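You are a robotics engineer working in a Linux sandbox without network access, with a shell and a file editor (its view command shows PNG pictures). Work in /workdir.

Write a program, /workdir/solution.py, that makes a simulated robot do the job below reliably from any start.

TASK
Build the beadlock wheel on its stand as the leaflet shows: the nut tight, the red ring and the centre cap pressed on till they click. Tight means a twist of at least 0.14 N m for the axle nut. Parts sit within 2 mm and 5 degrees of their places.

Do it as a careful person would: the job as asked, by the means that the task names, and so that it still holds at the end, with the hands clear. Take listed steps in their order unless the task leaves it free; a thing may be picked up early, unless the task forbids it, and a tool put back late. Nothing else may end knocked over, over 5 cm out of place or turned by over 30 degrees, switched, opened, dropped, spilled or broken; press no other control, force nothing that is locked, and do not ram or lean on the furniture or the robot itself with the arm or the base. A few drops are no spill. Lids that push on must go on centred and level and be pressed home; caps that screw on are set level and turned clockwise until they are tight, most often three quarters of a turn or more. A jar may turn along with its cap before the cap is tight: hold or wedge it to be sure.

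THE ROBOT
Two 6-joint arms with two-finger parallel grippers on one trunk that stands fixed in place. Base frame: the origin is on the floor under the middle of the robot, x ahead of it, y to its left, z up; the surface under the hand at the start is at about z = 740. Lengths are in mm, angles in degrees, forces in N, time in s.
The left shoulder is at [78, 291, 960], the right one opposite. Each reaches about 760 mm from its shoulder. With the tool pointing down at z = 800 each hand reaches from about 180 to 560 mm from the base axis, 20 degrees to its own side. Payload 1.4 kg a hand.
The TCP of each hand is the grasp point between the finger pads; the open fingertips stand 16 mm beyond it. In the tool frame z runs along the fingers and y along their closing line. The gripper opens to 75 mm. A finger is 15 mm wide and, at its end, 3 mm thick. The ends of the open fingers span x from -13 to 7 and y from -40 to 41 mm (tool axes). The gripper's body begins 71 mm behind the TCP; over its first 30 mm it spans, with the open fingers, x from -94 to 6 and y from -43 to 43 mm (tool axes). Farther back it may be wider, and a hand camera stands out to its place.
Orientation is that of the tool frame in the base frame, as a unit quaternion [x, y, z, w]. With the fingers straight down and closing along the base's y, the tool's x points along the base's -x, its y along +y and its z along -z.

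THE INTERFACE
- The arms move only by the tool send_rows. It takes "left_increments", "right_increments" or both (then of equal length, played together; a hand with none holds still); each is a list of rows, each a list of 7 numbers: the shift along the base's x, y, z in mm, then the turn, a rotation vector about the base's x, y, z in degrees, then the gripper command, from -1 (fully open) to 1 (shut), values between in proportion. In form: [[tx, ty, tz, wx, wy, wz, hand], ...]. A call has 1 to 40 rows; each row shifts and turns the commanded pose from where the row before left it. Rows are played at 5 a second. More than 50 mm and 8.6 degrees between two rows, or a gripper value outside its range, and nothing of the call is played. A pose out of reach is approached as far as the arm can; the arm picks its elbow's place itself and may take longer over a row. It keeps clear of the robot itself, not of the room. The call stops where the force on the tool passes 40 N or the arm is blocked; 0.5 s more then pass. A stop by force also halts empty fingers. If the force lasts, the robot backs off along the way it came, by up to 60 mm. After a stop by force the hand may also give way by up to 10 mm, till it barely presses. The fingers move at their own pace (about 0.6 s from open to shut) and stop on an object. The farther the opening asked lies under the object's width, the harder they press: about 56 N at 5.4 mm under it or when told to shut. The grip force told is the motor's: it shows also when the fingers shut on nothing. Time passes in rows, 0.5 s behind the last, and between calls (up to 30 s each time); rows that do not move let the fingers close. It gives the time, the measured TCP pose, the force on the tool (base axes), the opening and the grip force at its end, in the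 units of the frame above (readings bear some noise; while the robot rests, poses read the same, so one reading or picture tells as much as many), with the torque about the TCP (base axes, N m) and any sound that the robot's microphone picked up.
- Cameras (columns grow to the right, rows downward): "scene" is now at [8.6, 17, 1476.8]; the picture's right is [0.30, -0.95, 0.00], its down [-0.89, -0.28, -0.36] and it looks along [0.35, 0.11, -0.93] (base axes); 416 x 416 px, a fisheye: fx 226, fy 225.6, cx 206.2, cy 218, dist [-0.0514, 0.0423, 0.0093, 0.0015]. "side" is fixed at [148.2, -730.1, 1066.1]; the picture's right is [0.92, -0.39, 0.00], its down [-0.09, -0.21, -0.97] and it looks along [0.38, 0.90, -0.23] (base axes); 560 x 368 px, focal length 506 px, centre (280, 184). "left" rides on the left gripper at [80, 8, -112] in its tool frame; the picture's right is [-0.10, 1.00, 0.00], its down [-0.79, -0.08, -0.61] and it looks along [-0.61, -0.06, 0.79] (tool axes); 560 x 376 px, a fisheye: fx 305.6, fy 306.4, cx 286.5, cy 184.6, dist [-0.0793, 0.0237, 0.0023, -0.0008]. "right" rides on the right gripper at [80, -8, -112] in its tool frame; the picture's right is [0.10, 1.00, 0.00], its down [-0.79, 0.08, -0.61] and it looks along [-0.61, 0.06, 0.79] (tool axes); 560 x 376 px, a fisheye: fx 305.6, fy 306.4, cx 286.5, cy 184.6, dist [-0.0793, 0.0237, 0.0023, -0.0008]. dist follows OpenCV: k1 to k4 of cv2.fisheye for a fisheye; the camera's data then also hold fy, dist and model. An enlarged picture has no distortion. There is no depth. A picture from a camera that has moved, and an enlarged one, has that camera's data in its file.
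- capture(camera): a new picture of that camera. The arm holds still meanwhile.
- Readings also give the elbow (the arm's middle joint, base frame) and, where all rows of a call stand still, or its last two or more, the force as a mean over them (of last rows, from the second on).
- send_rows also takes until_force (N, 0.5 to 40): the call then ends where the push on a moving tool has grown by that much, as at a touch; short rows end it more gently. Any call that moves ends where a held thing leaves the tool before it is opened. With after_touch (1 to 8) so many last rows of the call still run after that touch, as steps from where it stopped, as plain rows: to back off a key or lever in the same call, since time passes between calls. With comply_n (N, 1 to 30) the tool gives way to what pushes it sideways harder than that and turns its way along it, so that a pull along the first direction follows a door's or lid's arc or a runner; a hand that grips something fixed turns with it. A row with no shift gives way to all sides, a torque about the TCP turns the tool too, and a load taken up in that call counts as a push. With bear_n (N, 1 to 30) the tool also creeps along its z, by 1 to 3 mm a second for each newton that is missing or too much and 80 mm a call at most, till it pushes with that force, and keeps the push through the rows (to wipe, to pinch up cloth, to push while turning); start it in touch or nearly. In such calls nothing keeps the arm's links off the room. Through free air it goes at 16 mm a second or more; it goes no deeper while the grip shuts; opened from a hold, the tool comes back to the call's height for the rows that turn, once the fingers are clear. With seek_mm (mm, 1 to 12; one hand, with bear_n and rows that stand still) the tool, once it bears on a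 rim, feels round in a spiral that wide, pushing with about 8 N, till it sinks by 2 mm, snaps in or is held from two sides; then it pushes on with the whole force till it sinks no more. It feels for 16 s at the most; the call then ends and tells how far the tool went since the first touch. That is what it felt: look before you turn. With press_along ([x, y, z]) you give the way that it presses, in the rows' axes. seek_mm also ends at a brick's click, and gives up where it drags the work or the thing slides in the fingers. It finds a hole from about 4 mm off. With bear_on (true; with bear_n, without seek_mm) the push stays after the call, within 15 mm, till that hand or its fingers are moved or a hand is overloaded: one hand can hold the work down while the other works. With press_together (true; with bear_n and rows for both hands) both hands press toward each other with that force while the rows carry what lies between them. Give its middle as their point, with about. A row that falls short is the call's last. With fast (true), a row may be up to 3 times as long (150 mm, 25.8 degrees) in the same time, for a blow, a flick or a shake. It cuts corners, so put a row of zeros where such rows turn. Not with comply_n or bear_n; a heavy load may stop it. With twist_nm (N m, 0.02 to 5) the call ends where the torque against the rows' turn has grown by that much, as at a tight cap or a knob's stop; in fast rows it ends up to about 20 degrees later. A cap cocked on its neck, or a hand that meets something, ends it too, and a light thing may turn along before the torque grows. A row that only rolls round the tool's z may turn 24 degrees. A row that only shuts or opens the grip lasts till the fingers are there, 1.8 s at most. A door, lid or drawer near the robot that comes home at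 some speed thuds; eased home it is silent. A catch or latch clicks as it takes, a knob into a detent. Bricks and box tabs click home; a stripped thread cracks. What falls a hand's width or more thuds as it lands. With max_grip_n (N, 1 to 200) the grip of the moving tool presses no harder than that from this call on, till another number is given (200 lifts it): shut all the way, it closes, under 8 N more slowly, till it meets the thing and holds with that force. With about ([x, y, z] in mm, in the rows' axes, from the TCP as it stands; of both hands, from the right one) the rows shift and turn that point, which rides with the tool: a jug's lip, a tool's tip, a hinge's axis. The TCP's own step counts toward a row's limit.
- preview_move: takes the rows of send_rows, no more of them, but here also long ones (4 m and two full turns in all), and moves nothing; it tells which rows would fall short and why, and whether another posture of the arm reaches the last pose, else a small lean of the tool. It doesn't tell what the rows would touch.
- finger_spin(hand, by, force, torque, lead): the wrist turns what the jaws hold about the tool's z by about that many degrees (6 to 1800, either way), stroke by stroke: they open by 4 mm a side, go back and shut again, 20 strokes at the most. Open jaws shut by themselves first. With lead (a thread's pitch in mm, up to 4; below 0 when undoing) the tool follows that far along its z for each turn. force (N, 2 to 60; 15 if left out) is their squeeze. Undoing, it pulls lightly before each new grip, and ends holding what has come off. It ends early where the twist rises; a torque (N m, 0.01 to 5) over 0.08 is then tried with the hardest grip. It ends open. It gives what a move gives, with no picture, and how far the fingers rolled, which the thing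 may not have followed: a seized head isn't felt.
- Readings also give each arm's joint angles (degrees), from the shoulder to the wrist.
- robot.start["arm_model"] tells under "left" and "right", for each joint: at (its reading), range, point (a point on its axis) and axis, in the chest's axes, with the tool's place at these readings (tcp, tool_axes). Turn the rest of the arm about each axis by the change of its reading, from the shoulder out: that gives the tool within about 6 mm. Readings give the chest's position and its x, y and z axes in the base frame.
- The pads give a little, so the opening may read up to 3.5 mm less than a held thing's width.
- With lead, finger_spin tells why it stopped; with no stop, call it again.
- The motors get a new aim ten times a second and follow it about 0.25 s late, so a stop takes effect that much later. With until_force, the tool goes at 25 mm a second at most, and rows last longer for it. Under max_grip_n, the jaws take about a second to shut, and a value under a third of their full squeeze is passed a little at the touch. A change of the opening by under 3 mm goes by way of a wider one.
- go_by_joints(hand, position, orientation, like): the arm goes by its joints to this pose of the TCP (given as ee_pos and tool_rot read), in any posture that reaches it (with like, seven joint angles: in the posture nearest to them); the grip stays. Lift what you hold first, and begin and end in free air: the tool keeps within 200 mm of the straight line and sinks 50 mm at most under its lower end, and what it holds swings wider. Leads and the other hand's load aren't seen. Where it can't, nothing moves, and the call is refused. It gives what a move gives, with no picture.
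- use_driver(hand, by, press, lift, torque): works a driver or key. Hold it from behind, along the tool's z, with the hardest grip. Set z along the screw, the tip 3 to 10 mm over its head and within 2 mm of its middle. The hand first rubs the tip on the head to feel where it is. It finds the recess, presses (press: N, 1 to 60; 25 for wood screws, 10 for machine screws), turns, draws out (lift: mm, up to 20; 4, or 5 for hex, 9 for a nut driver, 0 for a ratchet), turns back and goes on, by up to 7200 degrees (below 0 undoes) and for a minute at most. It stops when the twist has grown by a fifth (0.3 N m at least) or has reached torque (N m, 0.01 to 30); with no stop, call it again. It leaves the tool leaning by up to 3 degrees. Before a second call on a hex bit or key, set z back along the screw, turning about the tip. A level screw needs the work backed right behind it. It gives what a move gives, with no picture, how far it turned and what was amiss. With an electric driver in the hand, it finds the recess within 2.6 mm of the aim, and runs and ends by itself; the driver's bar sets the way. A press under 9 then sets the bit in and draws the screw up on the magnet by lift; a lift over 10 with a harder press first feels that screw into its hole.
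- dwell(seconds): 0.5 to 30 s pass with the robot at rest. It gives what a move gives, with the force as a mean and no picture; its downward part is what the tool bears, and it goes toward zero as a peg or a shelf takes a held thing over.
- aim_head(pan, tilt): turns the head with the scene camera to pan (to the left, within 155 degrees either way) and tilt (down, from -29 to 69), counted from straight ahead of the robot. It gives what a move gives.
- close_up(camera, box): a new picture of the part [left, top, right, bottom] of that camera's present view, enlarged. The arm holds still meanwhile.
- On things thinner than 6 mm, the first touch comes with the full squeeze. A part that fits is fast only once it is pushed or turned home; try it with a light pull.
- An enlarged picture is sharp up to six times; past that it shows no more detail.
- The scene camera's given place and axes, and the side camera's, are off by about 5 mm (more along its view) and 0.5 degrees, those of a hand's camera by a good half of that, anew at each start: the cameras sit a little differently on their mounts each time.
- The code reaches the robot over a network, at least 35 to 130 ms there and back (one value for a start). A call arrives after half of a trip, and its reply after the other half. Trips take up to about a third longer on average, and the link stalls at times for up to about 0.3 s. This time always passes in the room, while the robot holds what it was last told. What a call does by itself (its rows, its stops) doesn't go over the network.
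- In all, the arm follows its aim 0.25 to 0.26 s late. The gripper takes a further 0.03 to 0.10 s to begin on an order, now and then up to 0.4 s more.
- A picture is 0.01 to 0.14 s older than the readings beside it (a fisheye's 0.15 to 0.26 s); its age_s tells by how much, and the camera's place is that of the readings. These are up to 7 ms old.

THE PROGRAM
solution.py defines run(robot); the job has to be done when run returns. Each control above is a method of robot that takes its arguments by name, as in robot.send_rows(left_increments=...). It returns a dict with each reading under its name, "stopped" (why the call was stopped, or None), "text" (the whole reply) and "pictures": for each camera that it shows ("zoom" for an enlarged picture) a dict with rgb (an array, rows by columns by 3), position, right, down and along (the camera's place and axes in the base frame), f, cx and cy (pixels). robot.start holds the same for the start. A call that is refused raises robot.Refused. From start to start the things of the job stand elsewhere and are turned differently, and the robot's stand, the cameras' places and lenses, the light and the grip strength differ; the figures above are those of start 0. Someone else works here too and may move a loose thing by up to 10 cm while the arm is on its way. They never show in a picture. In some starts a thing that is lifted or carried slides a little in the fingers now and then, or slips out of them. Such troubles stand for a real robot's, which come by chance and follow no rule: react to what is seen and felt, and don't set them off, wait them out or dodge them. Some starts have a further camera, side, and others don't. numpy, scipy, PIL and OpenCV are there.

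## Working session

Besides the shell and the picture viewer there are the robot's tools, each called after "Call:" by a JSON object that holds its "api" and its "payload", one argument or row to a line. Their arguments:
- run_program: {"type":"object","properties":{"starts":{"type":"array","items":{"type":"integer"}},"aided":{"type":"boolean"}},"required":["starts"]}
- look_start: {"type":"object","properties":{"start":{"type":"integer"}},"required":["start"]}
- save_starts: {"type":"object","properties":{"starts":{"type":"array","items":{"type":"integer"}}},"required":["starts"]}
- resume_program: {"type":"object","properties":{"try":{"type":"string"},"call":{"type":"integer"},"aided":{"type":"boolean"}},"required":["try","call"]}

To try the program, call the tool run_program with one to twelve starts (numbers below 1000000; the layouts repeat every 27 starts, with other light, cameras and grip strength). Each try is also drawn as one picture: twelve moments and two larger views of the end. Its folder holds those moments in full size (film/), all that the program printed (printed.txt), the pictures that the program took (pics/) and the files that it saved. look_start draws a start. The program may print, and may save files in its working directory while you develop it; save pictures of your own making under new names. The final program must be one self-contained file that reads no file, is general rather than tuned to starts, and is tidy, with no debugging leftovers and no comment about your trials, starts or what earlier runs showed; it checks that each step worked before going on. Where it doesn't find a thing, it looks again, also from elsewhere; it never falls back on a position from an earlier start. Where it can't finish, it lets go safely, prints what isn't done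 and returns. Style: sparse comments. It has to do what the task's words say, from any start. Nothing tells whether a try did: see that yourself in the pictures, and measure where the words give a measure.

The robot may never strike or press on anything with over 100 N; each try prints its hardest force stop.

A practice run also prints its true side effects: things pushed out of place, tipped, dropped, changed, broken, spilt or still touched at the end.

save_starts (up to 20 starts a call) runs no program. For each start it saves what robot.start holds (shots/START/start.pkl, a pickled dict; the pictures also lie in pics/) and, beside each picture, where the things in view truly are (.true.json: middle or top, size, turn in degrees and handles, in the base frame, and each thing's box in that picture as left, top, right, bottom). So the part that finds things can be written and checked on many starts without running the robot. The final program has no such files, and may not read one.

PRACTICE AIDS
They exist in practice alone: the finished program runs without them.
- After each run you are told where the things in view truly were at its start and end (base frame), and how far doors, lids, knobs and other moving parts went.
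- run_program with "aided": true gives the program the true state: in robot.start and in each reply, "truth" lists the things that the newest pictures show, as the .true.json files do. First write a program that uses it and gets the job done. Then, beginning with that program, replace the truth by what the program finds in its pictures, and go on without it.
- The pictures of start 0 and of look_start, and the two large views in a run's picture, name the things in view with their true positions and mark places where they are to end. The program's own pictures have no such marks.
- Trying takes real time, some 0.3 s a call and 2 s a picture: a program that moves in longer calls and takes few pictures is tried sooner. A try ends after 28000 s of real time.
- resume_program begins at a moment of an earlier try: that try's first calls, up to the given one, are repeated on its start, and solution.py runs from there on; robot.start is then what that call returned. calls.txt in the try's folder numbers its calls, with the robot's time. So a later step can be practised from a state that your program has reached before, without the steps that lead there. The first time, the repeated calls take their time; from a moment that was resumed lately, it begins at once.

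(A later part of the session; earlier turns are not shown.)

```bash
cd /workdir; grep -E '   fix|anchor|=====|WEAK' runs/041_start110/log.txt | cut -c1-100 | head -70
```

```text
anchor [-6.39 -2.41 -1.75 -2.13 -0.09  2.92] [-14.51  -4.67   0.  ] 0.51 0.63
anchor [-9.8   0.19 -2.41 -0.62 -0.02 -0.84] [-19.99   0.8    0.  ] 0.1 0.55
===== hub 0.0 ('sim 39 real 137 cpu 20', {'send_rows': (7, 29), 'aim_head': (1, 2), 'capture': (1, 2
   fix [ 0.12  2.37  0.21  0.28 -0.43  0.21] 4 [0.25 0.21 0.21]
   fix [ 0.15  0.18 -0.19 -0.1   0.05  0.  ] 0 [0.23 0.18 0.2 ]
   fix [ 0.19  0.28 -0.15  0.05  0.04 -0.07] 0 [0.19 0.15 0.18]
   fix [ 0.3  -1.65  1.14 -0.29  0.09 -0.33] 10 [0.25 0.21 0.21]
   fix [ 0.61  1.84  0.59  0.03 -0.07  0.1 ] 8 [0.22 0.2  0.19]
   fix [ 0.03  0.19 -0.75 -0.09  0.08  0.15] 2 [0.2  0.19 0.17]
   fix [-0.46 -0.66  0.17  0.16 -0.18 -0.08] 3 [0.17 0.17 0.15]
   fix [ 0.24  0.18  0.48 -0.02  0.    0.05] 1 [0.17 0.17 0.16]
   fix [ 0.29  0.19 -0.01 -0.   -0.04  0.  ] 0 [0.17 0.17 0.16]
   fix [-0.44 -0.19 -1.29  0.01  0.34  0.  ] 9 [0.22 0.19 0.2 ]
===== back rim half 0.0 ('sim 107 real 303 cpu 35', {'send_rows': (32, 117), 'aim_head': (1, 2), 'ca
   fix [-1.14 -1.69  1.21 -0.38 -0.13 -0.26] 6 [0.37 0.4  0.4 ]
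   fix [-0.31  0.44 -0.07 -0.15  0.05  0.11] 1 [0.26 0.36 0.34]
   fix [-0.14  0.36  0.14 -0.07 -0.02  0.1 ] 1 [0.22 0.33 0.32]
   fix [-0.4  -0.44 -0.11  0.08  0.1  -0.02] 1 [0.21 0.3  0.27]
   fix [-0.71  0.72 -0.26  0.18 -0.21  0.3 ] 5 [0.21 0.2  0.18]
   fix [ 0.73  0.14 -0.01 -0.27  0.07 -0.16] 4 [0.18 0.18 0.18]
   fix [-0.19  0.04 -0.17  0.05  0.04  0.07] 1 [0.18 0.18 0.18]
   fix [ 0.59  0.3   0.18 -0.04  0.07 -0.11] 1 [0.18 0.18 0.17]
   fix [-0.04 -0.29 -0.09  0.08  0.02  0.07] 0 [0.19 0.17 0.17]
   fix [-0.38 -0.46 -0.06 -0.01 -0.01  0.01] 1 [0.2  0.17 0.18]
   fix [ 0.15 -0.15  0.56  0.06 -0.14 -0.08] 2 [0.19 0.16 0.17]
   fix [-0.35 -0.54 -1.17  0.01  0.13  0.  ] 3 [0.23 0.2  0.18]
===== tyre 0.0 ('sim 180 real 493 cpu 62', {'send_rows': (56, 194), 'aim_head': (1, 2), 'capture': (
   fix [-2.75 -7.16  0.76  1.49  0.02  1.51] 45 [0.35 0.44 0.87]
WEAK FIX 0.46
   fix [ 2.38  3.61 -0.   -0.44  0.11 -0.24] 13 [0.52 0.47 0.47]
   fix [ 1.88  2.27 -2.32 -0.33 -0.19 -0.56] 10 [0.46 0.54 0.77]
   fix [ 0.35  0.8  -0.81 -0.2  -0.   -0.12] 2 [0.6  0.68 0.78]
   fix [ 2.11 -3.44  1.85 -0.13 -0.06 -0.95] 79 [0.38 0.44 0.66]
   fix [ 2.13 -3.5   1.89 -0.13 -0.07 -1.  ] 83 [0.5  0.63 0.72]
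   fix [ 3.05 -5.91  6.7   0.88  0.38 -1.05] 125 [0.26 0.49 0.6 ]
WEAK FIX 0.83
   fix [ 2.59 -3.69  2.03 -0.28  0.02 -0.98] 67 [0.36 0.42 0.65]
   fix [ 2.51 -3.48  2.1  -0.31  0.01 -1.03] 67 [0.5  0.63 0.83]
   fix [ 2.33 -3.58  1.71 -0.34 -0.06 -1.01] 70 [0.19 0.32 0.34]
WEAK FIX 0.98
   fix [ 1.16  0.92 -0.91 -0.18 -0.06 -0.28] 3 [0.35 0.38 0.68]
   fix [ 1.64 -3.04  2.08 -0.25  0.14 -0.88] 73 [0.32 0.35 0.62]
   fix [ 1.68 -2.83  2.05 -0.29  0.13 -0.92] 74 [0.46 0.59 0.7 ]
   fix [ 1.62 -3.09  2.04 -0.26  0.12 -0.9 ] 77 [0.19 0.32 0.33]
WEAK FIX 0.82
   fix [ 0.44  0.76 -1.13  0.01 -0.06  0.48] 5 [0.24 0.35 0.31]
   fix [ 2.06 -1.57  1.1  -0.34 -0.   -0.87] 29 [0.33 0.36 0.58]
   fix [ 1.25 -0.54  0.29  0.04 -0.03 -0.39] 9 [0.35 0.41 0.61]
   fix [ 0.55 -0.83  0.72 -0.06  0.06 -0.25] 6 [0.35 0.43 0.65]
   fix [-0.06  3.02 -1.56 -0.02  0.09  0.39] 31 [0.35 0.39 0.61]
   fix [-0.27 -0.13  0.22  0.16  0.03  0.19] 1 [0.21 0.3  0.22]
   fix [-0.22 -1.73 -0.33  0.1  -0.07 -0.29] 10 [0.18 0.22 0.2 ]
   fix [-0.19 -0.28 -0.17  0.05 -0.04 -0.14] 1 [0.18 0.22 0.19]
   fix [-0.7  -0.01 -0.87  0.07  0.1  -0.06] 2 [0.18 0.2  0.17]
   fix [-0.47 -0.39  0.02  0.09 -0.17  0.18] 1 [0.22 0.21 0.19]
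   fix [  0.87 -18.72  -9.16   6.21   5.09   3.11] 1804 [0.28 0.39 0.5 ]
   fix [ -0.3  -15.64  -8.2    6.08   4.44   3.26] 1222 [0.27 0.4  0.44]
   fix [-0.89 -0.94 -0.7   0.19 -0.01 -0.02] 2 [0.17 0.19 0.19]
===== brass ring 0.0 ('sim 417 real 980 cpu 130', {'send_rows': (144, 395), 'aim_head': (1, 2), 'cap
   fix [-0.67 -1.02 -0.6   0.39 -0.41  0.18] 5 [0.27 0.7  0.5 ]
   fix [-2.29 -1.5   0.7  -0.11  0.05 -0.28] 20 [0.24 0.55 0.42]
   fix [-1.13 -0.24 -0.22 -0.01  0.01 -0.04] 3 [0.22 0.5  0.37]
   fix [-0.22  0.01 -0.75  0.04 -0.04  0.06] 1 [0.19 0.46 0.27]
   fix [ 0.09 -0.99  0.65  0.06  0.   -0.15] 2 [0.21 0.22 0.18]
   fix [ 0.75  0.02  0.23 -0.1   0.09 -0.04] 1 [0.17 0.19 0.16]
   fix [ 0.   -0.15  0.44 -0.07 -0.1   0.1 ] 2 [0.18 0.2  0.17]
   fix [-0.05  0.07 -0.41  0.06  0.1  -0.11] 2 [0.18 0.21 0.16]
   fix [-0.13  0.06 -0.07  0.06 -0.01  0.04] 0 [0.19 0.2  0.18]
   fix [-0.22  0.29 -0.48  0.05 -0.13  0.07] 2 [0.19 0.19 0.17]
   fix [ 0.08  0.01 -0.35 -0.06  0.06  0.05] 1 [0.19 0.22 0.17]
```

Call:
{"api": "run_program", "payload": {
  "starts": [200,201,202,203,204,205,206,207,208,209,210,211]
}}

```text
start 200: the program ran to its end; ended at 671 s after 424 calls; force stops 0; side effects: none; picture: runs/045_start200/film.png
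truly, at the start (base frame, mm): hexagon hub middle [261.0, -179.0, 758.0], turned -118.0 degrees; back rim half middle [584.0, -115.0, 748.0], turned -93.0 degrees; brass weight ring middle [554.0, 170.0, 753.0], turned 24.0 degrees; crawler tyre middle [683.0, 8.0, 762.0], turned -125.0 degrees; front rim half middle [326.0, 20.0, 753.0], turned 3.0 degrees; axle nut middle [479.0, 119.0, 748.0], turned -32.0 degrees; beadlock ring middle [416.0, -200.0, 743.0], turned -113.0 degrees; centre cap middle [599.0, 71.0, 745.0], turned -143.0 degrees; door middle [334.0, 687.0, 999.0], turned to 0.0 degrees (shut 0.0, open 100.0); door lever middle [538.0, 483.0, 1021.0], turned to -0.0 degrees (shut 0.0, open 40.0); printed bumper middle [202.0, -251.0, 749.0], turned -51.0 degrees; brown mailer left inner wall middle [108.0, -319.0, 741.0], turned to -0.0 degrees (shut 90.0, open 0.0); wheel stand middle [481.0, -35.0, 776.0], turned -135.0 degrees; wheel leaflet middle [637.0, -303.0, 873.0], turned -136.0 degrees; brown mailer left lid wing middle [163.0, -490.0, 741.0], turned to 0.0 degrees (shut 90.0, open 0.0)
truly, at the end (base frame, mm): hexagon hub middle [481.0, -35.0, 784.0], turned -23.0 degrees; back rim half middle [481.0, -35.0, 765.0], turned -88.0 degrees; brass weight ring middle [481.0, -35.0, 782.0], turned 10.0 degrees; crawler tyre middle [481.0, -35.0, 781.0], turned -159.0 degrees; front rim half middle [481.0, -35.0, 796.0], turned -25.0 degrees; axle nut middle [481.0, -35.0, 810.0], turned -108.0 degrees; beadlock ring middle [481.0, -35.0, 808.0], turned -96.0 degrees; centre cap middle [481.0, -35.0, 819.0], turned -159.0 degrees; printed bumper middle [202.0, -251.0, 749.0], turned -51.0 degrees; brown mailer left lid wing middle [163.0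, -490.0, 741.0], turned to 0.0 degrees (shut 90.0, open 0.0); door lever middle [538.0, 483.0, 1021.0], turned to -0.0 degrees (shut 0.0, open 40.0); brown mailer back wall middle [37.0, -504.0, 741.0], turned to -0.0 degrees (shut 90.0, open 0.0); brown mailer lid middle [93.0, -560.0, 741.0], turned to -0.0 degrees (shut 90.0, open 0.0); door middle [334.0, 687.0, 999.0], turned to 0.0 degrees (shut 0.0, open 100.0); brown mailer middle [-20.0, -447.0, 741.0], turned -135.0 degrees; brown mailer tuck flap middle [146.0, -613.0, 741.0], turned to -0.0 degrees (shut 90.0, open 0.0)
truly, parts that move: door turns from 0 (shut) to 100 (open) degrees: 0 at the start, 0 to 0 on the way, 0 at the end; door lever turns from 0 (shut) to 40 (open) degrees: -0 at the start, -0 to -0 on the way, -0 at the end; brown mailer left inner wall turns from 90 (shut) to 0 (open) degrees: -0 at the start, -0 to -0 on the way, -0 at the end; brown mailer left lid wing turns from 90 (shut) to 0 (open) degrees: 0 at the start, 0 to 0 on the way, 0 at the end; brown mailer back wall turns from 90 (shut) to 0 (open) degrees: -0 at the start, -0 to -0 on the way, -0 at the end; brown mailer lid turns from 90 (shut) to 0 (open) degrees: -0 at the start, -0 to -0 on the way, -0 at the end; brown mailer left wall top turns from 90 (shut) to 0 (open) degrees: -0 at the start, -0 to -0 on the way, -0 at the end; brown mailer left outer wall turns from 90 (shut) to 0 (open) degrees: -0 at the start, -0 to -0 on the way, -0 at the end
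The wheel is built.

start 201: the program ran to its end; ended at 636 s after 447 calls; force stops 0; side effects: none; picture: runs/045_start201/film.png
truly, at the start (base frame, mm): hexagon hub middle [503.0, 151.0, 758.0], turned 29.0 degrees; back rim half middle [600.0, 161.0, 748.0], turned -175.0 degrees; brass weight ring middle [441.0, 109.0, 753.0], turned 72.0 degrees; crawler tyre middle [683.0, 67.0, 762.0], turned 155.0 degrees; front rim half middle [361.0, 18.0, 753.0], turned -27.0 degrees; axle nut middle [337.0, -192.0, 748.0], turned -151.0 degrees; beadlock ring middle [328.0, -95.0, 743.0], turned -91.0 degrees; centre cap middle [519.0, -125.0, 745.0], turned -18.0 degrees; printed bumper middle [237.0, -216.0, 749.0], turned -51.0 degrees; wheel stand middle [516.0, 0.0, 776.0], turned -135.0 degrees; brown mailer left inner wall middle [144.0, -283.0, 741.0], turned to -0.0 degrees (shut 90.0, open 0.0); brown mailer left wall top middle [122.0, -306.0, 741.0], turned to -0.0 degrees (shut 90.0, open 0.0); brown mailer left back ear middle [147.0, -392.0, 741.0], turned to 0.0 degrees (shut 90.0, open 0.0)
truly, at the end (base frame, mm): hexagon hub middle [516.0, 0.0, 784.0], turned 132.0 degrees; back rim half middle [516.0, 0.0, 765.0], turned -113.0 degrees; brass weight ring middle [516.0, 0.0, 782.0], turned 165.0 degrees; crawler tyre middle [516.0, 0.0, 781.0], turned -133.0 degrees; front rim half middle [516.0, 0.0, 796.0], turned -49.0 degrees; axle nut middle [516.0, 0.0, 810.0], turned 178.0 degrees; beadlock ring middle [516.0, 0.0, 808.0], turned -68.0 degrees; centre cap middle [516.0, 0.0, 819.0], turned -6.0 degrees; brown mailer left inner wall middle [144.0, -283.0, 741.0], turned to -0.0 degrees (shut 90.0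, open 0.0); printed bumper middle [237.0, -216.0, 749.0], turned -51.0 degrees; brown mailer left wall top middle [122.0, -306.0, 741.0], turned to -0.0 degrees (shut 90.0, open 0.0); brown mailer left lid wing middle [198.0, -455.0, 741.0], turned to 0.0 degrees (shut 90.0, open 0.0); brown mailer back wall middle [73.0, -469.0, 741.0], turned to -0.0 degrees (shut 90.0, open 0.0); brown mailer lid middle [128.0, -524.0, 741.0], turned to -0.0 degrees (shut 90.0, open 0.0); brown mailer middle [16.0, -412.0, 741.0], turned -135.0 degrees; brown mailer tuck flap middle [181.0, -577.0, 741.0], turned to -0.0 degrees (shut 90.0, open 0.0)
truly, parts that move: brown mailer left inner wall turns from 90 (shut) to 0 (open) degrees: -0 at the start, -0 to -0 on the way, -0 at the end; brown mailer left wall top turns from 90 (shut) to 0 (open) degrees: -0 at the start, -0 to -0 on the way, -0 at the end; brown mailer left back ear turns from 90 (shut) to 0 (open) degrees: 0 at the start, 0 to 0 on the way, 0 at the end; door lever turns from 0 (shut) to 40 (open) degrees: -0 at the start, -0 to -0 on the way, -0 at the end; door turns from 0 (shut) to 100 (open) degrees: 0 at the start, 0 to 0 on the way, 0 at the end; brown mailer left lid wing turns from 90 (shut) to 0 (open) degrees: 0 at the start, 0 to 0 on the way, 0 at the end; brown mailer back wall turns from 90 (shut) to 0 (open) degrees: -0 at the start, -0 to -0 on the way, -0 at the end; brown mailer lid turns from 90 (shut) to 0 (open) degrees: -0 at the start, -0 to -0 on the way, -0 at the end
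The wheel is built.

start 202: the program ran to its end; ended at 707 s after 499 calls; force stops 0; side effects: none; picture: runs/045_start202/film.png
truly, at the start (base frame, mm): hexagon hub middle [209.0, -135.0, 758.0], turned 57.0 degrees; back rim half middle [477.0, 163.0, 748.0], turned 47.0 degrees; brass weight ring middle [528.0, -81.0, 753.0], turned 79.0 degrees; crawler tyre middle [615.0, 14.0, 762.0], turned -163.0 degrees; front rim half middle [392.0, -193.0, 753.0], turned 35.0 degrees; axle nut middle [415.0, 125.0, 748.0], turned -81.0 degrees; beadlock ring middle [280.0, 8.0, 743.0], turned 49.0 degrees; centre cap middle [313.0, 112.0, 745.0], turned -76.0 degrees; door lever middle [467.0, 483.0, 1021.0], turned to -0.0 degrees (shut 0.0, open 40.0); door middle [263.0, 687.0, 999.0], turned to 0.0 degrees (shut 0.0, open 100.0); printed bumper middle [131.0, -251.0, 749.0], turned -51.0 degrees; wheel leaflet middle [560.0, -321.0, 873.0], turned -131.0 degrees; wheel stand middle [410.0, -35.0, 776.0], turned -135.0 degrees; brown mailer left lid wing middle [92.0, -490.0, 741.0], turned to 0.0 degrees (shut 90.0, open 0.0)
truly, at the end (base frame, mm): hexagon hub middle [410.0, -35.0, 784.0], turned -114.0 degrees; back rim half middle [410.0, -35.0, 765.0], turned 62.0 degrees; brass weight ring middle [410.0, -36.0, 782.0], turned 110.0 degrees; crawler tyre middle [410.0, -35.0, 781.0], turned 166.0 degrees; front rim half middle [410.0, -35.0, 796.0], turned 62.0 degrees; axle nut middle [410.0, -35.0, 810.0], turned -161.0 degrees; beadlock ring middle [410.0, -35.0, 808.0], turned 17.0 degrees; centre cap middle [410.0, -35.0, 819.0], turned -98.0 degrees; printed bumper middle [131.0, -251.0, 749.0], turned -51.0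 degrees; door lever middle [467.0, 483.0, 1021.0], turned to -0.0 degrees (shut 0.0, open 40.0); brown mailer left lid wing middle [92.0, -490.0, 741.0], turned to 0.0 degrees (shut 90.0, open 0.0); door middle [263.0, 687.0, 999.0], turned to 0.0 degrees (shut 0.0, open 100.0); wheel leaflet middle [560.0, -321.0, 873.0], turned -131.0 degrees; brown mailer lid middle [22.0, -560.0, 741.0], turned to -0.0 degrees (shut 90.0, open 0.0); brown mailer back wall middle [-33.0, -504.0, 741.0], turned to -0.0 degrees (shut 90.0, open 0.0); brown mailer tuck flap middle [75.0, -613.0, 741.0], turned to -0.0 degrees (shut 90.0, open 0.0)
truly, parts that move: door lever turns from 0 (shut) to 40 (open) degrees: -0 at the start, -0 to -0 on the way, -0 at the end; door turns from 0 (shut) to 100 (open) degrees: 0 at the start, 0 to 0 on the way, 0 at the end; brown mailer left lid wing turns from 90 (shut) to 0 (open) degrees: 0 at the start, 0 to 0 on the way, 0 at the end; brown mailer lid turns from 90 (shut) to 0 (open) degrees: -0 at the start, -0 to -0 on the way, -0 at the end; brown mailer back wall turns from 90 (shut) to 0 (open) degrees: -0 at the start, -0 to -0 on the way, -0 at the end; brown mailer tuck flap turns from 90 (shut) to 0 (open) degrees: -0 at the start, -0 to -0 on the way, -0 at the end; brown mailer front wall turns from 90 (shut) to 0 (open) degrees: 0 at the start, 0 to 0 on the way, 0 at the end
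The wheel is built.

start 203: the program ran to its end; ended at 796 s after 515 calls; force stops 0; side effects: none; picture: runs/045_start203/film.png
truly, at the start (base frame, mm): hexagon hub middle [494.0, 89.0, 758.0], turned 180.0 degrees; back rim half middle [332.0, -6.0, 748.0], turned -158.0 degrees; brass weight ring middle [423.0, 112.0, 753.0], turned 161.0 degrees; crawler tyre middle [626.0, 52.0, 762.0], turned -157.0 degrees; front rim half middle [432.0, -185.0, 753.0], turned -141.0 degrees; axle nut middle [391.0, 29.0, 748.0], turned -155.0 degrees; beadlock ring middle [310.0, -195.0, 743.0], turned 89.0 degrees; centre cap middle [479.0, 186.0, 745.0], turned 36.0 degrees; door middle [334.0, 687.0, 999.0], turned to 0.0 degrees (shut 0.0, open 100.0); printed bumper middle [202.0, -251.0, 749.0], turned -51.0 degrees; door lever middle [538.0, 483.0, 1021.0], turned to -0.0 degrees (shut 0.0, open 40.0); wheel stand middle [481.0, -35.0, 776.0], turned -135.0 degrees; brown mailer left inner wall middle [108.0, -319.0, 741.0], turned to -0.0 degrees (shut 90.0, open 0.0); wheel leaflet middle [677.0, -228.0, 873.0], turned -144.0 degrees; brown mailer left lid wing middle [163.0, -490.0, 741.0], turned to 0.0 degrees (shut 90.0, open 0.0)
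truly, at the end (base frame, mm): hexagon hub middle [481.0, -36.0, 784.0], turned 155.0 degrees; back rim half middle [481.0, -36.0, 765.0], turned -149.0 degrees; brass weight ring middle [481.0, -36.0, 782.0], turned 149.0 degrees; crawler tyre middle [481.0, -36.0, 781.0], turned 162.0 degrees; front rim half middle [481.0, -36.0, 796.0], turned -147.0 degrees; axle nut middle [481.0, -35.0, 810.0], turned 129.0 degrees; beadlock ring middle [481.0, -36.0, 808.0], turned 38.0 degrees; centre cap middle [481.0, -35.0, 819.0], turned 13.0 degrees; printed bumper middle [202.0, -251.0, 749.0], turned -51.0 degrees; brown mailer left lid wing middle [163.0, -490.0, 741.0], turned to 0.0 degrees (shut 90.0, open 0.0); brown mailer back wall middle [37.0, -504.0, 741.0], turned to -0.0 degrees (shut 90.0, open 0.0); door lever middle [538.0, 483.0, 1021.0], turned to -0.0 degrees (shut 0.0, open 40.0); brown mailer lid middle [93.0, -560.0, 741.0], turned to -0.0 degrees (shut 90.0, open 0.0); brown mailer middle [-20.0, -447.0, 741.0], turned -135.0 degrees; brown mailer tuck flap middle [146.0, -613.0, 741.0], turned to -0.0 degrees (shut 90.0, open 0.0); door middle [334.0, 687.0, 999.0], turned to 0.0 degrees (shut 0.0, open 100.0)
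truly, parts that move: door turns from 0 (shut) to 100 (open) degrees: 0 at the start, 0 to 0 on the way, 0 at the end; door lever turns from 0 (shut) to 40 (open) degrees: -0 at the start, -0 to -0 on the way, -0 at the end; brown mailer left inner wall turns from 90 (shut) to 0 (open) degrees: -0 at the start, -0 to -0 on the way, -0 at the end; brown mailer left lid wing turns from 90 (shut) to 0 (open) degrees: 0 at the start, 0 to 0 on the way, 0 at the end; brown mailer back wall turns from 90 (shut) to 0 (open) degrees: -0 at the start, -0 to -0 on the way, -0 at the end; brown mailer lid turns from 90 (shut) to 0 (open) degrees: -0 at the start, -0 to -0 on the way, -0 at the end; brown mailer tuck flap turns from 90 (shut) to 0 (open) degrees: -0 at the start, -0 to -0 on the way, -0 at the end; brown mailer left wall top turns from 90 (shut) to 0 (open) degrees: -0 at the start, -0 to -0 on the way, -0 at the end
The wheel is built.

start 204: the program ran to its end; ended at 61 s after 64 calls; force stops 0; side effects: none; picture: runs/045_start204/film.png
truly, at the start (base frame, mm): hexagon hub middle [494.0, 189.0, 758.0], turned -135.0 degrees; back rim half middle [352.0, 89.0, 748.0], turned 46.0 degrees; brass weight ring middle [255.0, 59.0, 753.0], turned -13.0 degrees; crawler tyre middle [571.0, 51.0, 762.0], turned -98.0 degrees; front rim half middle [348.0, -203.0, 753.0], turned 1.0 degrees; axle nut middle [293.0, -85.0, 748.0], turned 38.0 degrees; beadlock ring middle [208.0, -98.0, 743.0], turned 150.0 degrees; centre cap middle [460.0, 140.0, 745.0], turned 48.0 degrees; wheel stand middle [410.0, -35.0, 776.0], turned -135.0 degrees; printed bumper middle [131.0, -251.0, 749.0], turned -51.0 degrees; door lever middle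 [467.0, 483.0, 1021.0], turned to -0.0 degrees (shut 0.0, open 40.0); wheel leaflet middle [588.0, -285.0, 873.0], turned -139.0 degrees
truly, at the end (base frame, mm): hexagon hub middle [494.0, 189.0, 758.0], turned -135.0 degrees; back rim half middle [352.0, 89.0, 748.0], turned 46.0 degrees; brass weight ring middle [255.0, 59.0, 753.0], turned -13.0 degrees; crawler tyre middle [571.0, 51.0, 762.0], turned -98.0 degrees; front rim half middle [348.0, -203.0, 753.0], turned 1.0 degrees; axle nut middle [293.0, -85.0, 748.0], turned 38.0 degrees; beadlock ring middle [208.0, -98.0, 743.0], turned 150.0 degrees; centre cap middle [460.0, 140.0, 745.0], turned 48.0 degrees; printed bumper middle [131.0, -251.0, 749.0], turned -51.0 degrees; door lever middle [467.0, 483.0, 1021.0], turned to -0.0 degrees (shut 0.0, open 40.0); brown mailer left lid wing middle [92.0, -490.0, 741.0], turned to 0.0 degrees (shut 90.0, open 0.0); door middle [263.0, 687.0, 999.0], turned to 0.0 degrees (shut 0.0, open 100.0); brown mailer back wall middle [-33.0, -504.0, 741.0], turned to -0.0 degrees (shut 90.0, open 0.0); brown mailer lid middle [22.0, -560.0, 741.0], turned to -0.0 degrees (shut 90.0, open 0.0); brown mailer tuck flap middle [75.0, -613.0, 741.0], turned to -0.0 degrees (shut 90.0, open 0.0); brown mailer middle [-91.0, -447.0, 741.0], turned -135.0 degrees
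truly, parts that move: door lever turns from 0 (shut) to 40 (open) degrees: -0 at the start, -0 to -0 on the way, -0 at the end; door turns from 0 (shut) to 100 (open) degrees: 0 at the start, 0 to 0 on the way, 0 at the end; brown mailer lid turns from 90 (shut) to 0 (open) degrees: -0 at the start, -0 to -0 on the way, -0 at the end; brown mailer back wall turns from 90 (shut) to 0 (open) degrees: -0 at the start, -0 to -0 on the way, -0 at the end; brown mailer tuck flap turns from 90 (shut) to 0 (open) degrees: -0 at the start, -0 to -0 on the way, -0 at the end; brown mailer front wall turns from 90 (shut) to 0 (open) degrees: 0 at the start, 0 to 0 on the way, 0 at the end; brown mailer left lid wing turns from 90 (shut) to 0 (open) degrees: 0 at the start, 0 to 0 on the way, 0 at the end
Not done: hub, back rim half, tyre, brass ring, front rim half, nut, red ring, cap (the brass ring is nowhere to be seen).

start 205: the program ran to its end; ended at 623 s after 437 calls; force stops 0; side effects: none; picture: runs/045_start205/film.png
truly, at the start (base frame, mm): hexagon hub middle [311.0, 55.0, 758.0], turned -11.0 degrees; back rim half middle [515.0, 283.0, 748.0], turned 17.0 degrees; brass weight ring middle [462.0, 197.0, 753.0], turned -122.0 degrees; crawler tyre middle [612.0, 133.0, 762.0], turned -71.0 degrees; front rim half middle [414.0, -96.0, 753.0], turned 25.0 degrees; axle nut middle [368.0, 7.0, 748.0], turned -91.0 degrees; beadlock ring middle [274.0, -122.0, 743.0], turned -118.0 degrees; centre cap middle [443.0, 132.0, 745.0], turned 110.0 degrees; printed bumper middle [202.0, -180.0, 749.0], turned -51.0 degrees; brown mailer left inner wall middle [108.0, -248.0, 741.0], turned to -0.0 degrees (shut 90.0, open 0.0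); wheel stand middle [481.0, 35.0, 776.0], turned -135.0 degrees; wheel leaflet middle [595.0, -239.0, 873.0], turned -138.0 degrees; brown mailer left lid wing middle [163.0, -420.0, 741.0], turned to 0.0 degrees (shut 90.0, open 0.0)
truly, at the end (base frame, mm): hexagon hub middle [481.0, 35.0, 784.0], turned 116.0 degrees; back rim half middle [481.0, 35.0, 765.0], turned 52.0 degrees; brass weight ring middle [481.0, 35.0, 782.0], turned -56.0 degrees; crawler tyre middle [481.0, 35.0, 781.0], turned -24.0 degrees; front rim half middle [481.0, 35.0, 796.0], turned 116.0 degrees; axle nut middle [481.0, 35.0, 810.0], turned -121.0 degrees; beadlock ring middle [481.0, 35.0, 808.0], turned -72.0 degrees; centre cap middle [481.0, 35.0, 819.0], turned 133.0 degrees; brown mailer left lid wing middle [163.0, -420.0, 741.0], turned to 0.0 degrees (shut 90.0, open 0.0); brown mailer left inner wall middle [108.0, -248.0, 741.0], turned to -0.0 degrees (shut 90.0, open 0.0); printed bumper middle [202.0, -180.0, 749.0], turned -51.0 degrees; brown mailer lid middle [93.0, -489.0, 741.0], turned to -0.0 degrees (shut 90.0, open 0.0); brown mailer back wall middle [37.0, -433.0, 741.0], turned to -0.0 degrees (shut 90.0, open 0.0); brown mailer tuck flap middle [146.0, -542.0, 741.0], turned to -0.0 degrees (shut 90.0, open 0.0); brown mailer middle [-20.0, -376.0, 741.0], turned -135.0 degrees; brown mailer front wall middle [-77.0, -319.0, 741.0], turned to 0.0 degrees (shut 90.0, open 0.0)
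truly, parts that move: brown mailer left inner wall turns from 90 (shut) to 0 (open) degrees: -0 at the start, -0 to -0 on the way, -0 at the end; brown mailer left lid wing turns from 90 (shut) to 0 (open) degrees: 0 at the start, 0 to 0 on the way, 0 at the end; door lever turns from 0 (shut) to 40 (open) degrees: -0 at the start, -0 to -0 on the way, -0 at the end; brown mailer lid turns from 90 (shut) to 0 (open) degrees: -0 at the start, -0 to -0 on the way, -0 at the end; brown mailer tuck flap turns from 90 (shut) to 0 (open) degrees: -0 at the start, -0 to -0 on the way, -0 at the end; brown mailer front wall turns from 90 (shut) to 0 (open) degrees: 0 at the start, 0 to 0 on the way, 0 at the end; brown mailer left back ear turns from 90 (shut) to 0 (open) degrees: 0 at the start, 0 to 0 on the way, 0 at the end; brown mailer left wall top turns from 90 (shut) to 0 (open) degrees: -0 at the start, -0 to -0 on the way, -0 at the end
The wheel is built.

start 206: the program ran to its end; ended at 67 s after 67 calls; force stops 0; side effects: none; picture: runs/045_start206/film.png
truly, at the start (base frame, mm): hexagon hub middle [478.0, 648.0, 758.0], turned 65.0 degrees; back rim half middle [206.0, 579.0, 748.0], turned -2.0 degrees; brass weight ring middle [212.0, 435.0, 753.0], turned -135.0 degrees; crawler tyre middle [404.0, 555.0, 762.0], turned -100.0 degrees; front rim half middle [397.0, 280.0, 753.0], turned 40.0 degrees; axle nut middle [250.0, 279.0, 748.0], turned -142.0 degrees; beadlock ring middle [303.0, 153.0, 743.0], turned 15.0 degrees; centre cap middle [282.0, 225.0, 745.0], turned 132.0 degrees; brown mailer left inner wall middle [302.0, -49.0, 741.0], turned to -0.0 degrees (shut 90.0, open 0.0); printed bumper middle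 [320.0, 65.0, 749.0], turned -6.0 degrees; brown mailer left wall top middle [302.0, -80.0, 741.0], turned to -0.0 degrees (shut 90.0, open 0.0); brown mailer left outer wall middle [302.0, -113.0, 741.0], turned to -0.0 degrees (shut 90.0, open 0.0); brown mailer left front ear middle [223.0, -123.0, 741.0], turned to -0.0 degrees (shut 90.0, open 0.0); wheel stand middle [365.0, 415.0, 776.0], turned -90.0 degrees; brown mailer left back ear middle [381.0, -123.0, 741.0], turned to 0.0 degrees (shut 90.0, open 0.0); brown mailer middle [302.0, -230.0, 741.0], turned -90.0 degrees
truly, at the end (base frame, mm): hexagon hub middle [478.0, 648.0, 758.0], turned 65.0 degrees; back rim half middle [206.0, 579.0, 748.0], turned -2.0 degrees; brass weight ring middle [212.0, 435.0, 753.0], turned -135.0 degrees; crawler tyre middle [404.0, 555.0, 762.0], turned -100.0 degrees; front rim half middle [397.0, 280.0, 753.0], turned 40.0 degrees; axle nut middle [250.0, 279.0, 748.0], turned -142.0 degrees; beadlock ring middle [303.0, 153.0, 743.0], turned 15.0 degrees; centre cap middle [282.0, 225.0, 745.0], turned 132.0 degrees; brown mailer right front ear middle [223.0, -337.0, 741.0], turned to -0.0 degrees (shut 90.0, open 0.0); brown mailer right outer wall middle [302.0, -348.0, 741.0], turned to -0.0 degrees (shut 90.0, open 0.0); brown mailer front wall middle [222.0, -230.0, 741.0], turned to 0.0 degrees (shut 90.0, open 0.0); brown mailer right wall top middle [302.0, -380.0, 741.0], turned to -0.0 degrees (shut 90.0, open 0.0); brown mailer middle [302.0, -230.0, 741.0], turned -90.0 degrees; brown mailer right inner wall middle [302.0, -411.0, 741.0], turned to -0.0 degrees (shut 90.0, open 0.0); brown mailer right back ear middle [381.0, -338.0, 741.0], turned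 to 0.0 degrees (shut 90.0, open 0.0); wheel stand middle [365.0, 415.0, 776.0], turned -90.0 degrees
truly, parts that move: brown mailer left inner wall turns from 90 (shut) to 0 (open) degrees: -0 at the start, -0 to -0 on the way, -0 at the end; brown mailer left wall top turns from 90 (shut) to 0 (open) degrees: -0 at the start, -0 to -0 on the way, -0 at the end; brown mailer left outer wall turns from 90 (shut) to 0 (open) degrees: -0 at the start, -0 to -0 on the way, -0 at the end; brown mailer left front ear turns from 90 (shut) to 0 (open) degrees: -0 at the start, -0 to -0 on the way, -0 at the end; brown mailer left back ear turns from 90 (shut) to 0 (open) degrees: 0 at the start, 0 to 0 on the way, 0 at the end; brown mailer right front ear turns from 90 (shut) to 0 (open) degrees: -0 at the start, -0 to -0 on the way, -0 at the end; brown mailer right outer wall turns from 90 (shut) to 0 (open) degrees: -0 at the start, -0 to -0 on the way, -0 at the end; brown mailer front wall turns from 90 (shut) to 0 (open) degrees: 0 at the start, 0 to 0 on the way, 0 at the end
Not done: hub, back rim half, tyre, brass ring, front rim half, nut, red ring, cap (the tyre is nowhere to be seen).

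start 207: the program ran to its end; ended at 715 s after 481 calls; force stops 0; side effects: none; picture: runs/045_start207/film.png
truly, at the start (base frame, mm): hexagon hub middle [578.0, 157.0, 758.0], turned 36.0 degrees; back rim half middle [573.0, 276.0, 748.0], turned -100.0 degrees; brass weight ring middle [392.0, 0.0, 753.0], turned -130.0 degrees; crawler tyre middle [700.0, 114.0, 762.0], turned 158.0 degrees; front rim half middle [458.0, 190.0, 753.0], turned 52.0 degrees; axle nut middle [309.0, -13.0, 748.0], turned -77.0 degrees; beadlock ring middle [375.0, -164.0, 743.0], turned -118.0 degrees; centre cap middle [470.0, -78.0, 745.0], turned -126.0 degrees; printed bumper middle [272.0, -180.0, 749.0], turned -51.0 degrees; brown mailer left inner wall middle [179.0, -248.0, 741.0], turned to -0.0 degrees (shut 90.0, open 0.0); brown mailer left wall top middle [157.0, -270.0, 741.0], turned to -0.0 degrees (shut 90.0, open 0.0); door middle [404.0, 758.0, 999.0], turned to 0.0 degrees (shut 0.0, open 100.0); brown mailer left outer wall middle [134.0, -293.0, 741.0], turned to -0.0 degrees (shut 90.0, open 0.0); brown mailer left back ear middle [183.0, -356.0, 741.0], turned to 0.0 degrees (shut 90.0, open 0.0); wheel stand middle [552.0, 35.0, 776.0], turned -135.0 degrees; door lever middle [609.0, 554.0, 1021.0], turned to -0.0 degrees (shut 0.0, open 40.0)
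truly, at the end (base frame, mm): hexagon hub middle [551.0, 35.0, 784.0], turned 86.0 degrees; back rim half middle [551.0, 35.0, 765.0], turned -98.0 degrees; brass weight ring middle [551.0, 35.0, 782.0], turned -64.0 degrees; crawler tyre middle [551.0, 35.0, 781.0], turned 179.0 degrees; front rim half middle [551.0, 35.0, 796.0], turned -94.0 degrees; axle nut middle [552.0, 35.0, 810.0], turned -101.0 degrees; beadlock ring middle [551.0, 35.0, 808.0], turned -89.0 degrees; centre cap middle [552.0, 35.0, 819.0], turned -110.0 degrees; brown mailer left back ear middle [183.0, -356.0, 741.0], turned to 0.0 degrees (shut 90.0, open 0.0); brown mailer left wall top middle [157.0, -270.0, 741.0], turned to -0.0 degrees (shut 90.0, open 0.0); brown mailer left inner wall middle [179.0, -248.0, 741.0], turned to -0.0 degrees (shut 90.0, open 0.0); brown mailer left outer wall middle [134.0, -293.0, 741.0], turned to -0.0 degrees (shut 90.0, open 0.0); brown mailer left lid wing middle [233.0, -420.0, 741.0], turned to 0.0 degrees (shut 90.0, open 0.0); printed bumper middle [272.0, -180.0, 749.0], turned -51.0 degrees; brown mailer back wall middle [108.0, -433.0, 741.0], turned to -0.0 degrees (shut 90.0, open 0.0); brown mailer lid middle [164.0, -489.0, 741.0], turned to -0.0 degrees (shut 90.0, open 0.0)
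truly, parts that move: brown mailer left inner wall turns from 90 (shut) to 0 (open) degrees: -0 at the start, -0 to -0 on the way, -0 at the end; brown mailer left wall top turns from 90 (shut) to 0 (open) degrees: -0 at the start, -0 to -0 on the way, -0 at the end; door turns from 0 (shut) to 100 (open) degrees: 0 at the start, 0 to 0 on the way, 0 at the end; brown mailer left outer wall turns from 90 (shut) to 0 (open) degrees: -0 at the start, -0 to -0 on the way, -0 at the end; brown mailer left back ear turns from 90 (shut) to 0 (open) degrees: 0 at the start, 0 to 0 on the way, 0 at the end; door lever turns from 0 (shut) to 40 (open) degrees: -0 at the start, -0 to -0 on the way, -0 at the end; brown mailer left lid wing turns from 90 (shut) to 0 (open) degrees: 0 at the start, 0 to 0 on the way, 0 at the end; brown mailer back wall turns from 90 (shut) to 0 (open) degrees: -0 at the start, -0 to -0 on the way, -0 at the end
The wheel is built.

start 208: the program ran to its end; ended at 680 s after 473 calls; force stops 0; side effects: none; picture: runs/045_start208/film.png
truly, at the start (base frame, mm): hexagon hub middle [578.0, 187.0, 758.0], turned -48.0 degrees; back rim half middle [345.0, -63.0, 748.0], turned -11.0 degrees; brass weight ring middle [246.0, -103.0, 753.0], turned -162.0 degrees; crawler tyre middle [656.0, 103.0, 762.0], turned -134.0 degrees; front rim half middle [329.0, 119.0, 753.0], turned -113.0 degrees; axle nut middle [532.0, -52.0, 748.0], turned 89.0 degrees; beadlock ring middle [417.0, -208.0, 743.0], turned -26.0 degrees; centre cap middle [471.0, 196.0, 745.0], turned 144.0 degrees; printed bumper middle [202.0, -180.0, 749.0], turned -51.0 degrees; wheel stand middle [481.0, 35.0, 776.0], turned -135.0 degrees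; brown mailer left inner wall middle [108.0, -248.0, 741.0], turned to -0.0 degrees (shut 90.0, open 0.0); brown mailer left lid wing middle [163.0, -420.0, 741.0], turned to 0.0 degrees (shut 90.0, open 0.0); wheel leaflet middle [699.0, -173.0, 873.0], turned -136.0 degrees
truly, at the end (base frame, mm): hexagon hub middle [481.0, 35.0, 784.0], turned -16.0 degrees; back rim half middle [481.0, 35.0, 765.0], turned 99.0 degrees; brass weight ring middle [481.0, 35.0, 782.0], turned -28.0 degrees; crawler tyre middle [481.0, 35.0, 781.0], turned -114.0 degrees; front rim half middle [481.0, 35.0, 796.0], turned -18.0 degrees; axle nut middle [481.0, 35.0, 810.0], turned 18.0 degrees; beadlock ring middle [481.0, 35.0, 808.0], turned -1.0 degrees; centre cap middle [481.0, 35.0, 819.0], turned 126.0 degrees; brown mailer left lid wing middle [163.0, -420.0, 741.0], turned to 0.0 degrees (shut 90.0, open 0.0); brown mailer left inner wall middle [108.0, -248.0, 741.0], turned to -0.0 degrees (shut 90.0, open 0.0); printed bumper middle [202.0, -180.0, 749.0], turned -51.0 degrees; brown mailer lid middle [93.0, -489.0, 741.0], turned to -0.0 degrees (shut 90.0, open 0.0); brown mailer back wall middle [37.0, -433.0, 741.0], turned to -0.0 degrees (shut 90.0, open 0.0); brown mailer tuck flap middle [146.0, -542.0, 741.0], turned to -0.0 degrees (shut 90.0, open 0.0); brown mailer middle [-20.0, -376.0, 741.0], turned -135.0 degrees; brown mailer front wall middle [-77.0, -319.0, 741.0], turned to 0.0 degrees (shut 90.0, open 0.0)
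truly, parts that move: brown mailer left inner wall turns from 90 (shut) to 0 (open) degrees: -0 at the start, -0 to -0 on the way, -0 at the end; brown mailer left lid wing turns from 90 (shut) to 0 (open) degrees: 0 at the start, 0 to 0 on the way, 0 at the end; door lever turns from 0 (shut) to 40 (open) degrees: -0 at the start, -0 to -0 on the way, -0 at the end; brown mailer lid turns from 90 (shut) to 0 (open) degrees: -0 at the start, -0 to -0 on the way, -0 at the end; brown mailer tuck flap turns from 90 (shut) to 0 (open) degrees: -0 at the start, -0 to -0 on the way, -0 at the end; brown mailer front wall turns from 90 (shut) to 0 (open) degrees: 0 at the start, 0 to 0 on the way, 0 at the end; door turns from 0 (shut) to 100 (open) degrees: 0 at the start, 0 to 0 on the way, 0 at the end; brown mailer left back ear turns from 90 (shut) to 0 (open) degrees: 0 at the start, 0 to 0 on the way, 0 at the end
The wheel is built.

start 209: the program ran to its end; ended at 621 s after 425 calls; force stops 0; side effects: none; picture: runs/045_start209/film.png
truly, at the start (base frame, mm): hexagon hub middle [413.0, 204.0, 758.0], turned 123.0 degrees; back rim half middle [431.0, 107.0, 748.0], turned 143.0 degrees; brass weight ring middle [340.0, 82.0, 753.0], turned 19.0 degrees; crawler tyre middle [536.0, 37.0, 762.0], turned -147.0 degrees; front rim half middle [348.0, -174.0, 753.0], turned -11.0 degrees; axle nut middle [444.0, -143.0, 748.0], turned 143.0 degrees; beadlock ring middle [261.0, -96.0, 743.0], turned -74.0 degrees; centre cap middle [195.0, 2.0, 745.0], turned -28.0 degrees; wheel stand middle [410.0, -35.0, 776.0], turned -135.0 degrees; printed bumper middle [131.0, -251.0, 749.0], turned -51.0 degrees; wheel leaflet middle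 [575.0, -237.0, 873.0], turned -145.0 degrees; door lever middle [467.0, 483.0, 1021.0], turned to -0.0 degrees (shut 0.0, open 40.0)
truly, at the end (base frame, mm): hexagon hub middle [410.0, -36.0, 784.0], turned -36.0 degrees; back rim half middle [410.0, -36.0, 765.0], turned 19.0 degrees; brass weight ring middle [410.0, -36.0, 782.0], turned -113.0 degrees; crawler tyre middle [410.0, -36.0, 781.0], turned 61.0 degrees; front rim half middle [410.0, -36.0, 796.0], turned -98.0 degrees; axle nut middle [410.0, -35.0, 810.0], turned 94.0 degrees; beadlock ring middle [410.0, -36.0, 808.0], turned -24.0 degrees; centre cap middle [410.0, -35.0, 819.0], turned 35.0 degrees; printed bumper middle [131.0, -251.0, 749.0], turned -51.0 degrees; door lever middle [467.0, 483.0, 1021.0], turned to -0.0 degrees (shut 0.0, open 40.0); brown mailer left lid wing middle [92.0, -490.0, 741.0], turned to 0.0 degrees (shut 90.0, open 0.0); door middle [263.0, 687.0, 999.0], turned to 0.0 degrees (shut 0.0, open 100.0); wheel leaflet middle [575.0, -237.0, 873.0], turned -145.0 degrees; brown mailer lid middle [22.0, -560.0, 741.0], turned to -0.0 degrees (shut 90.0, open 0.0); brown mailer back wall middle [-33.0, -504.0, 741.0], turned to -0.0 degrees (shut 90.0, open 0.0); brown mailer tuck flap middle [75.0, -613.0, 741.0], turned to -0.0 degrees (shut 90.0, open 0.0)
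truly, parts that move: door lever turns from 0 (shut) to 40 (open) degrees: -0 at the start, -0 to -0 on the way, -0 at the end; door turns from 0 (shut) to 100 (open) degrees: 0 at the start, 0 to 0 on the way, 0 at the end; brown mailer lid turns from 90 (shut) to 0 (open) degrees: -0 at the start, -0 to -0 on the way, -0 at the end; brown mailer back wall turns from 90 (shut) to 0 (open) degrees: -0 at the start, -0 to -0 on the way, -0 at the end; brown mailer tuck flap turns from 90 (shut) to 0 (open) degrees: -0 at the start, -0 to -0 on the way, -0 at the end; brown mailer left lid wing turns from 90 (shut) to 0 (open) degrees: 0 at the start, 0 to 0 on the way, 0 at the end; brown mailer left inner wall turns from 90 (shut) to 0 (open) degrees: -0 at the start, -0 to -0 on the way, -0 at the end
The wheel is built.

start 210: the program ran to its end; ended at 660 s after 448 calls; force stops 0; side effects: none; picture: runs/045_start210/film.png
truly, at the start (base frame, mm): hexagon hub middle [386.0, 124.0, 758.0], turned -167.0 degrees; back rim half middle [494.0, 194.0, 748.0], turned 41.0 degrees; brass weight ring middle [357.0, 66.0, 753.0], turned -132.0 degrees; crawler tyre middle [612.0, 128.0, 762.0], turned -176.0 degrees; front rim half middle [358.0, -73.0, 753.0], turned 68.0 degrees; axle nut middle [295.0, 104.0, 748.0], turned 125.0 degrees; beadlock ring middle [255.0, 37.0, 743.0], turned -23.0 degrees; centre cap middle [390.0, -203.0, 745.0], turned -57.0 degrees; printed bumper middle [202.0, -180.0, 749.0], turned -51.0 degrees; wheel stand middle [481.0, 35.0, 776.0], turned -135.0 degrees; brown mailer left inner wall middle [108.0, -248.0, 741.0], turned to -0.0 degrees (shut 90.0, open 0.0); wheel leaflet middle [669.0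, -207.0, 873.0], turned -131.0 degrees; door lever middle [538.0, 554.0, 1021.0], turned to -0.0 degrees (shut 0.0, open 40.0); brown mailer left lid wing middle [163.0, -420.0, 741.0], turned to 0.0 degrees (shut 90.0, open 0.0)
truly, at the end (base frame, mm): hexagon hub middle [481.0, 35.0, 784.0], turned -146.0 degrees; back rim half middle [481.0, 35.0, 765.0], turned 30.0 degrees; brass weight ring middle [481.0, 35.0, 782.0], turned -127.0 degrees; crawler tyre middle [481.0, 35.0, 781.0], turned 132.0 degrees; front rim half middle [481.0, 35.0, 796.0], turned 94.0 degrees; axle nut middle [481.0, 35.0, 810.0], turned 106.0 degrees; beadlock ring middle [481.0, 35.0, 808.0], turned 28.0 degrees; centre cap middle [481.0, 35.0, 819.0], turned 25.0 degrees; brown mailer left lid wing middle [163.0, -420.0, 741.0], turned to 0.0 degrees (shut 90.0, open 0.0); printed bumper middle [202.0, -180.0, 749.0], turned -51.0 degrees; brown mailer lid middle [93.0, -489.0, 741.0], turned to -0.0 degrees (shut 90.0, open 0.0); brown mailer back wall middle [37.0, -433.0, 741.0], turned to -0.0 degrees (shut 90.0, open 0.0); brown mailer tuck flap middle [146.0, -542.0, 741.0], turned to -0.0 degrees (shut 90.0, open 0.0); brown mailer middle [-20.0, -376.0, 741.0], turned -135.0 degrees; mailer leaflet middle [275.0, -671.0, 873.0], turned -135.0 degrees; brown mailer front wall middle [-77.0, -319.0, 741.0], turned to 0.0 degrees (shut 90.0, open 0.0)
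truly, parts that move: brown mailer left inner wall turns from 90 (shut) to 0 (open) degrees: -0 at the start, -0 to -0 on the way, -0 at the end; door lever turns from 0 (shut) to 40 (open) degrees: -0 at the start, -0 to -0 on the way, -0 at the end; brown mailer left lid wing turns from 90 (shut) to 0 (open) degrees: 0 at the start, 0 to 0 on the way, 0 at the end; door turns from 0 (shut) to 100 (open) degrees: 0 at the start, 0 to 0 on the way, 0 at the end; brown mailer lid turns from 90 (shut) to 0 (open) degrees: -0 at the start, -0 to -0 on the way, -0 at the end; brown mailer tuck flap turns from 90 (shut) to 0 (open) degrees: -0 at the start, -0 to -0 on the way, -0 at the end; brown mailer front wall turns from 90 (shut) to 0 (open) degrees: 0 at the start, 0 to 0 on the way, 0 at the end; brown mailer left back ear turns from 90 (shut) to 0 (open) degrees: 0 at the start, 0 to 0 on the way, 0 at the end
The wheel is built.

start 211: the program ran to its end; ended at 758 s after 500 calls; force stops 0; side effects: none; picture: runs/045_start211/film.png
truly, at the start (base frame, mm): hexagon hub middle [597.0, -124.0, 758.0], turned 75.0 degrees; back rim half middle [541.0, 33.0, 748.0], turned 73.0 degrees; brass weight ring middle [527.0, -178.0, 753.0], turned 85.0 degrees; crawler tyre middle [659.0, -40.0, 762.0], turned 108.0 degrees; front rim half middle [305.0, -286.0, 753.0], turned -6.0 degrees; axle nut middle [347.0, -223.0, 748.0], turned -106.0 degrees; beadlock ring middle [347.0, 0.0, 743.0], turned 138.0 degrees; centre cap middle [221.0, -114.0, 745.0], turned 78.0 degrees; printed bumper middle [166.0, -286.0, 749.0], turned -51.0 degrees; wheel stand middle [445.0, -71.0, 776.0], turned -135.0 degrees; wheel leaflet middle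 [633.0, -333.0, 873.0], turned -136.0 degrees; brown mailer left lid wing middle [127.0, -526.0, 741.0], turned to 0.0 degrees (shut 90.0, open 0.0)
truly, at the end (base frame, mm): hexagon hub middle [445.0, -71.0, 784.0], turned -23.0 degrees; back rim half middle [445.0, -71.0, 765.0], turned -87.0 degrees; brass weight ring middle [445.0, -71.0, 782.0], turned -24.0 degrees; crawler tyre middle [445.0, -70.0, 781.0], turned -45.0 degrees; front rim half middle [445.0, -70.0, 796.0], turned -83.0 degrees; axle nut middle [446.0, -71.0, 810.0], turned -146.0 degrees; beadlock ring middle [445.0, -70.0, 808.0], turned 167.0 degrees; centre cap middle [446.0, -71.0, 819.0], turned 139.0 degrees; printed bumper middle [166.0, -286.0, 749.0], turned -51.0 degrees; door lever middle [503.0, 448.0, 1021.0], turned to -0.0 degrees (shut 0.0, open 40.0); brown mailer left back ear middle [77.0, -462.0, 741.0], turned to 0.0 degrees (shut 90.0, open 0.0); brown mailer left lid wing middle [127.0, -526.0, 741.0], turned to 0.0 degrees (shut 90.0, open 0.0); door middle [298.0, 652.0, 999.0], turned to 0.0 degrees (shut 0.0, open 100.0); brown mailer back wall middle [2.0, -539.0, 741.0], turned to -0.0 degrees (shut 90.0, open 0.0); brown mailer lid middle [58.0, -595.0, 741.0], turned to -0.0 degrees (shut 90.0, open 0.0); brown mailer middle [-55.0, -482.0, 741.0], turned -135.0 degrees
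truly, parts that move: brown mailer left lid wing turns from 90 (shut) to 0 (open) degrees: 0 at the start, 0 to 0 on the way, 0 at the end; door lever turns from 0 (shut) to 40 (open) degrees: -0 at the start, -0 to -0 on the way, -0 at the end; door turns from 0 (shut) to 100 (open) degrees: 0 at the start, 0 to 0 on the way, 0 at the end; brown mailer back wall turns from 90 (shut) to 0 (open) degrees: -0 at the start, -0 to -0 on the way, -0 at the end; brown mailer lid turns from 90 (shut) to 0 (open) degrees: -0 at the start, -0 to -0 on the way, -0 at the end; brown mailer tuck flap turns from 90 (shut) to 0 (open) degrees: -0 at the start, -0 to -0 on the way, -0 at the end; brown mailer left back ear turns from 90 (shut) to 0 (open) degrees: 0 at the start, 0 to 0 on the way, 0 at the end
The wheel is built.
```

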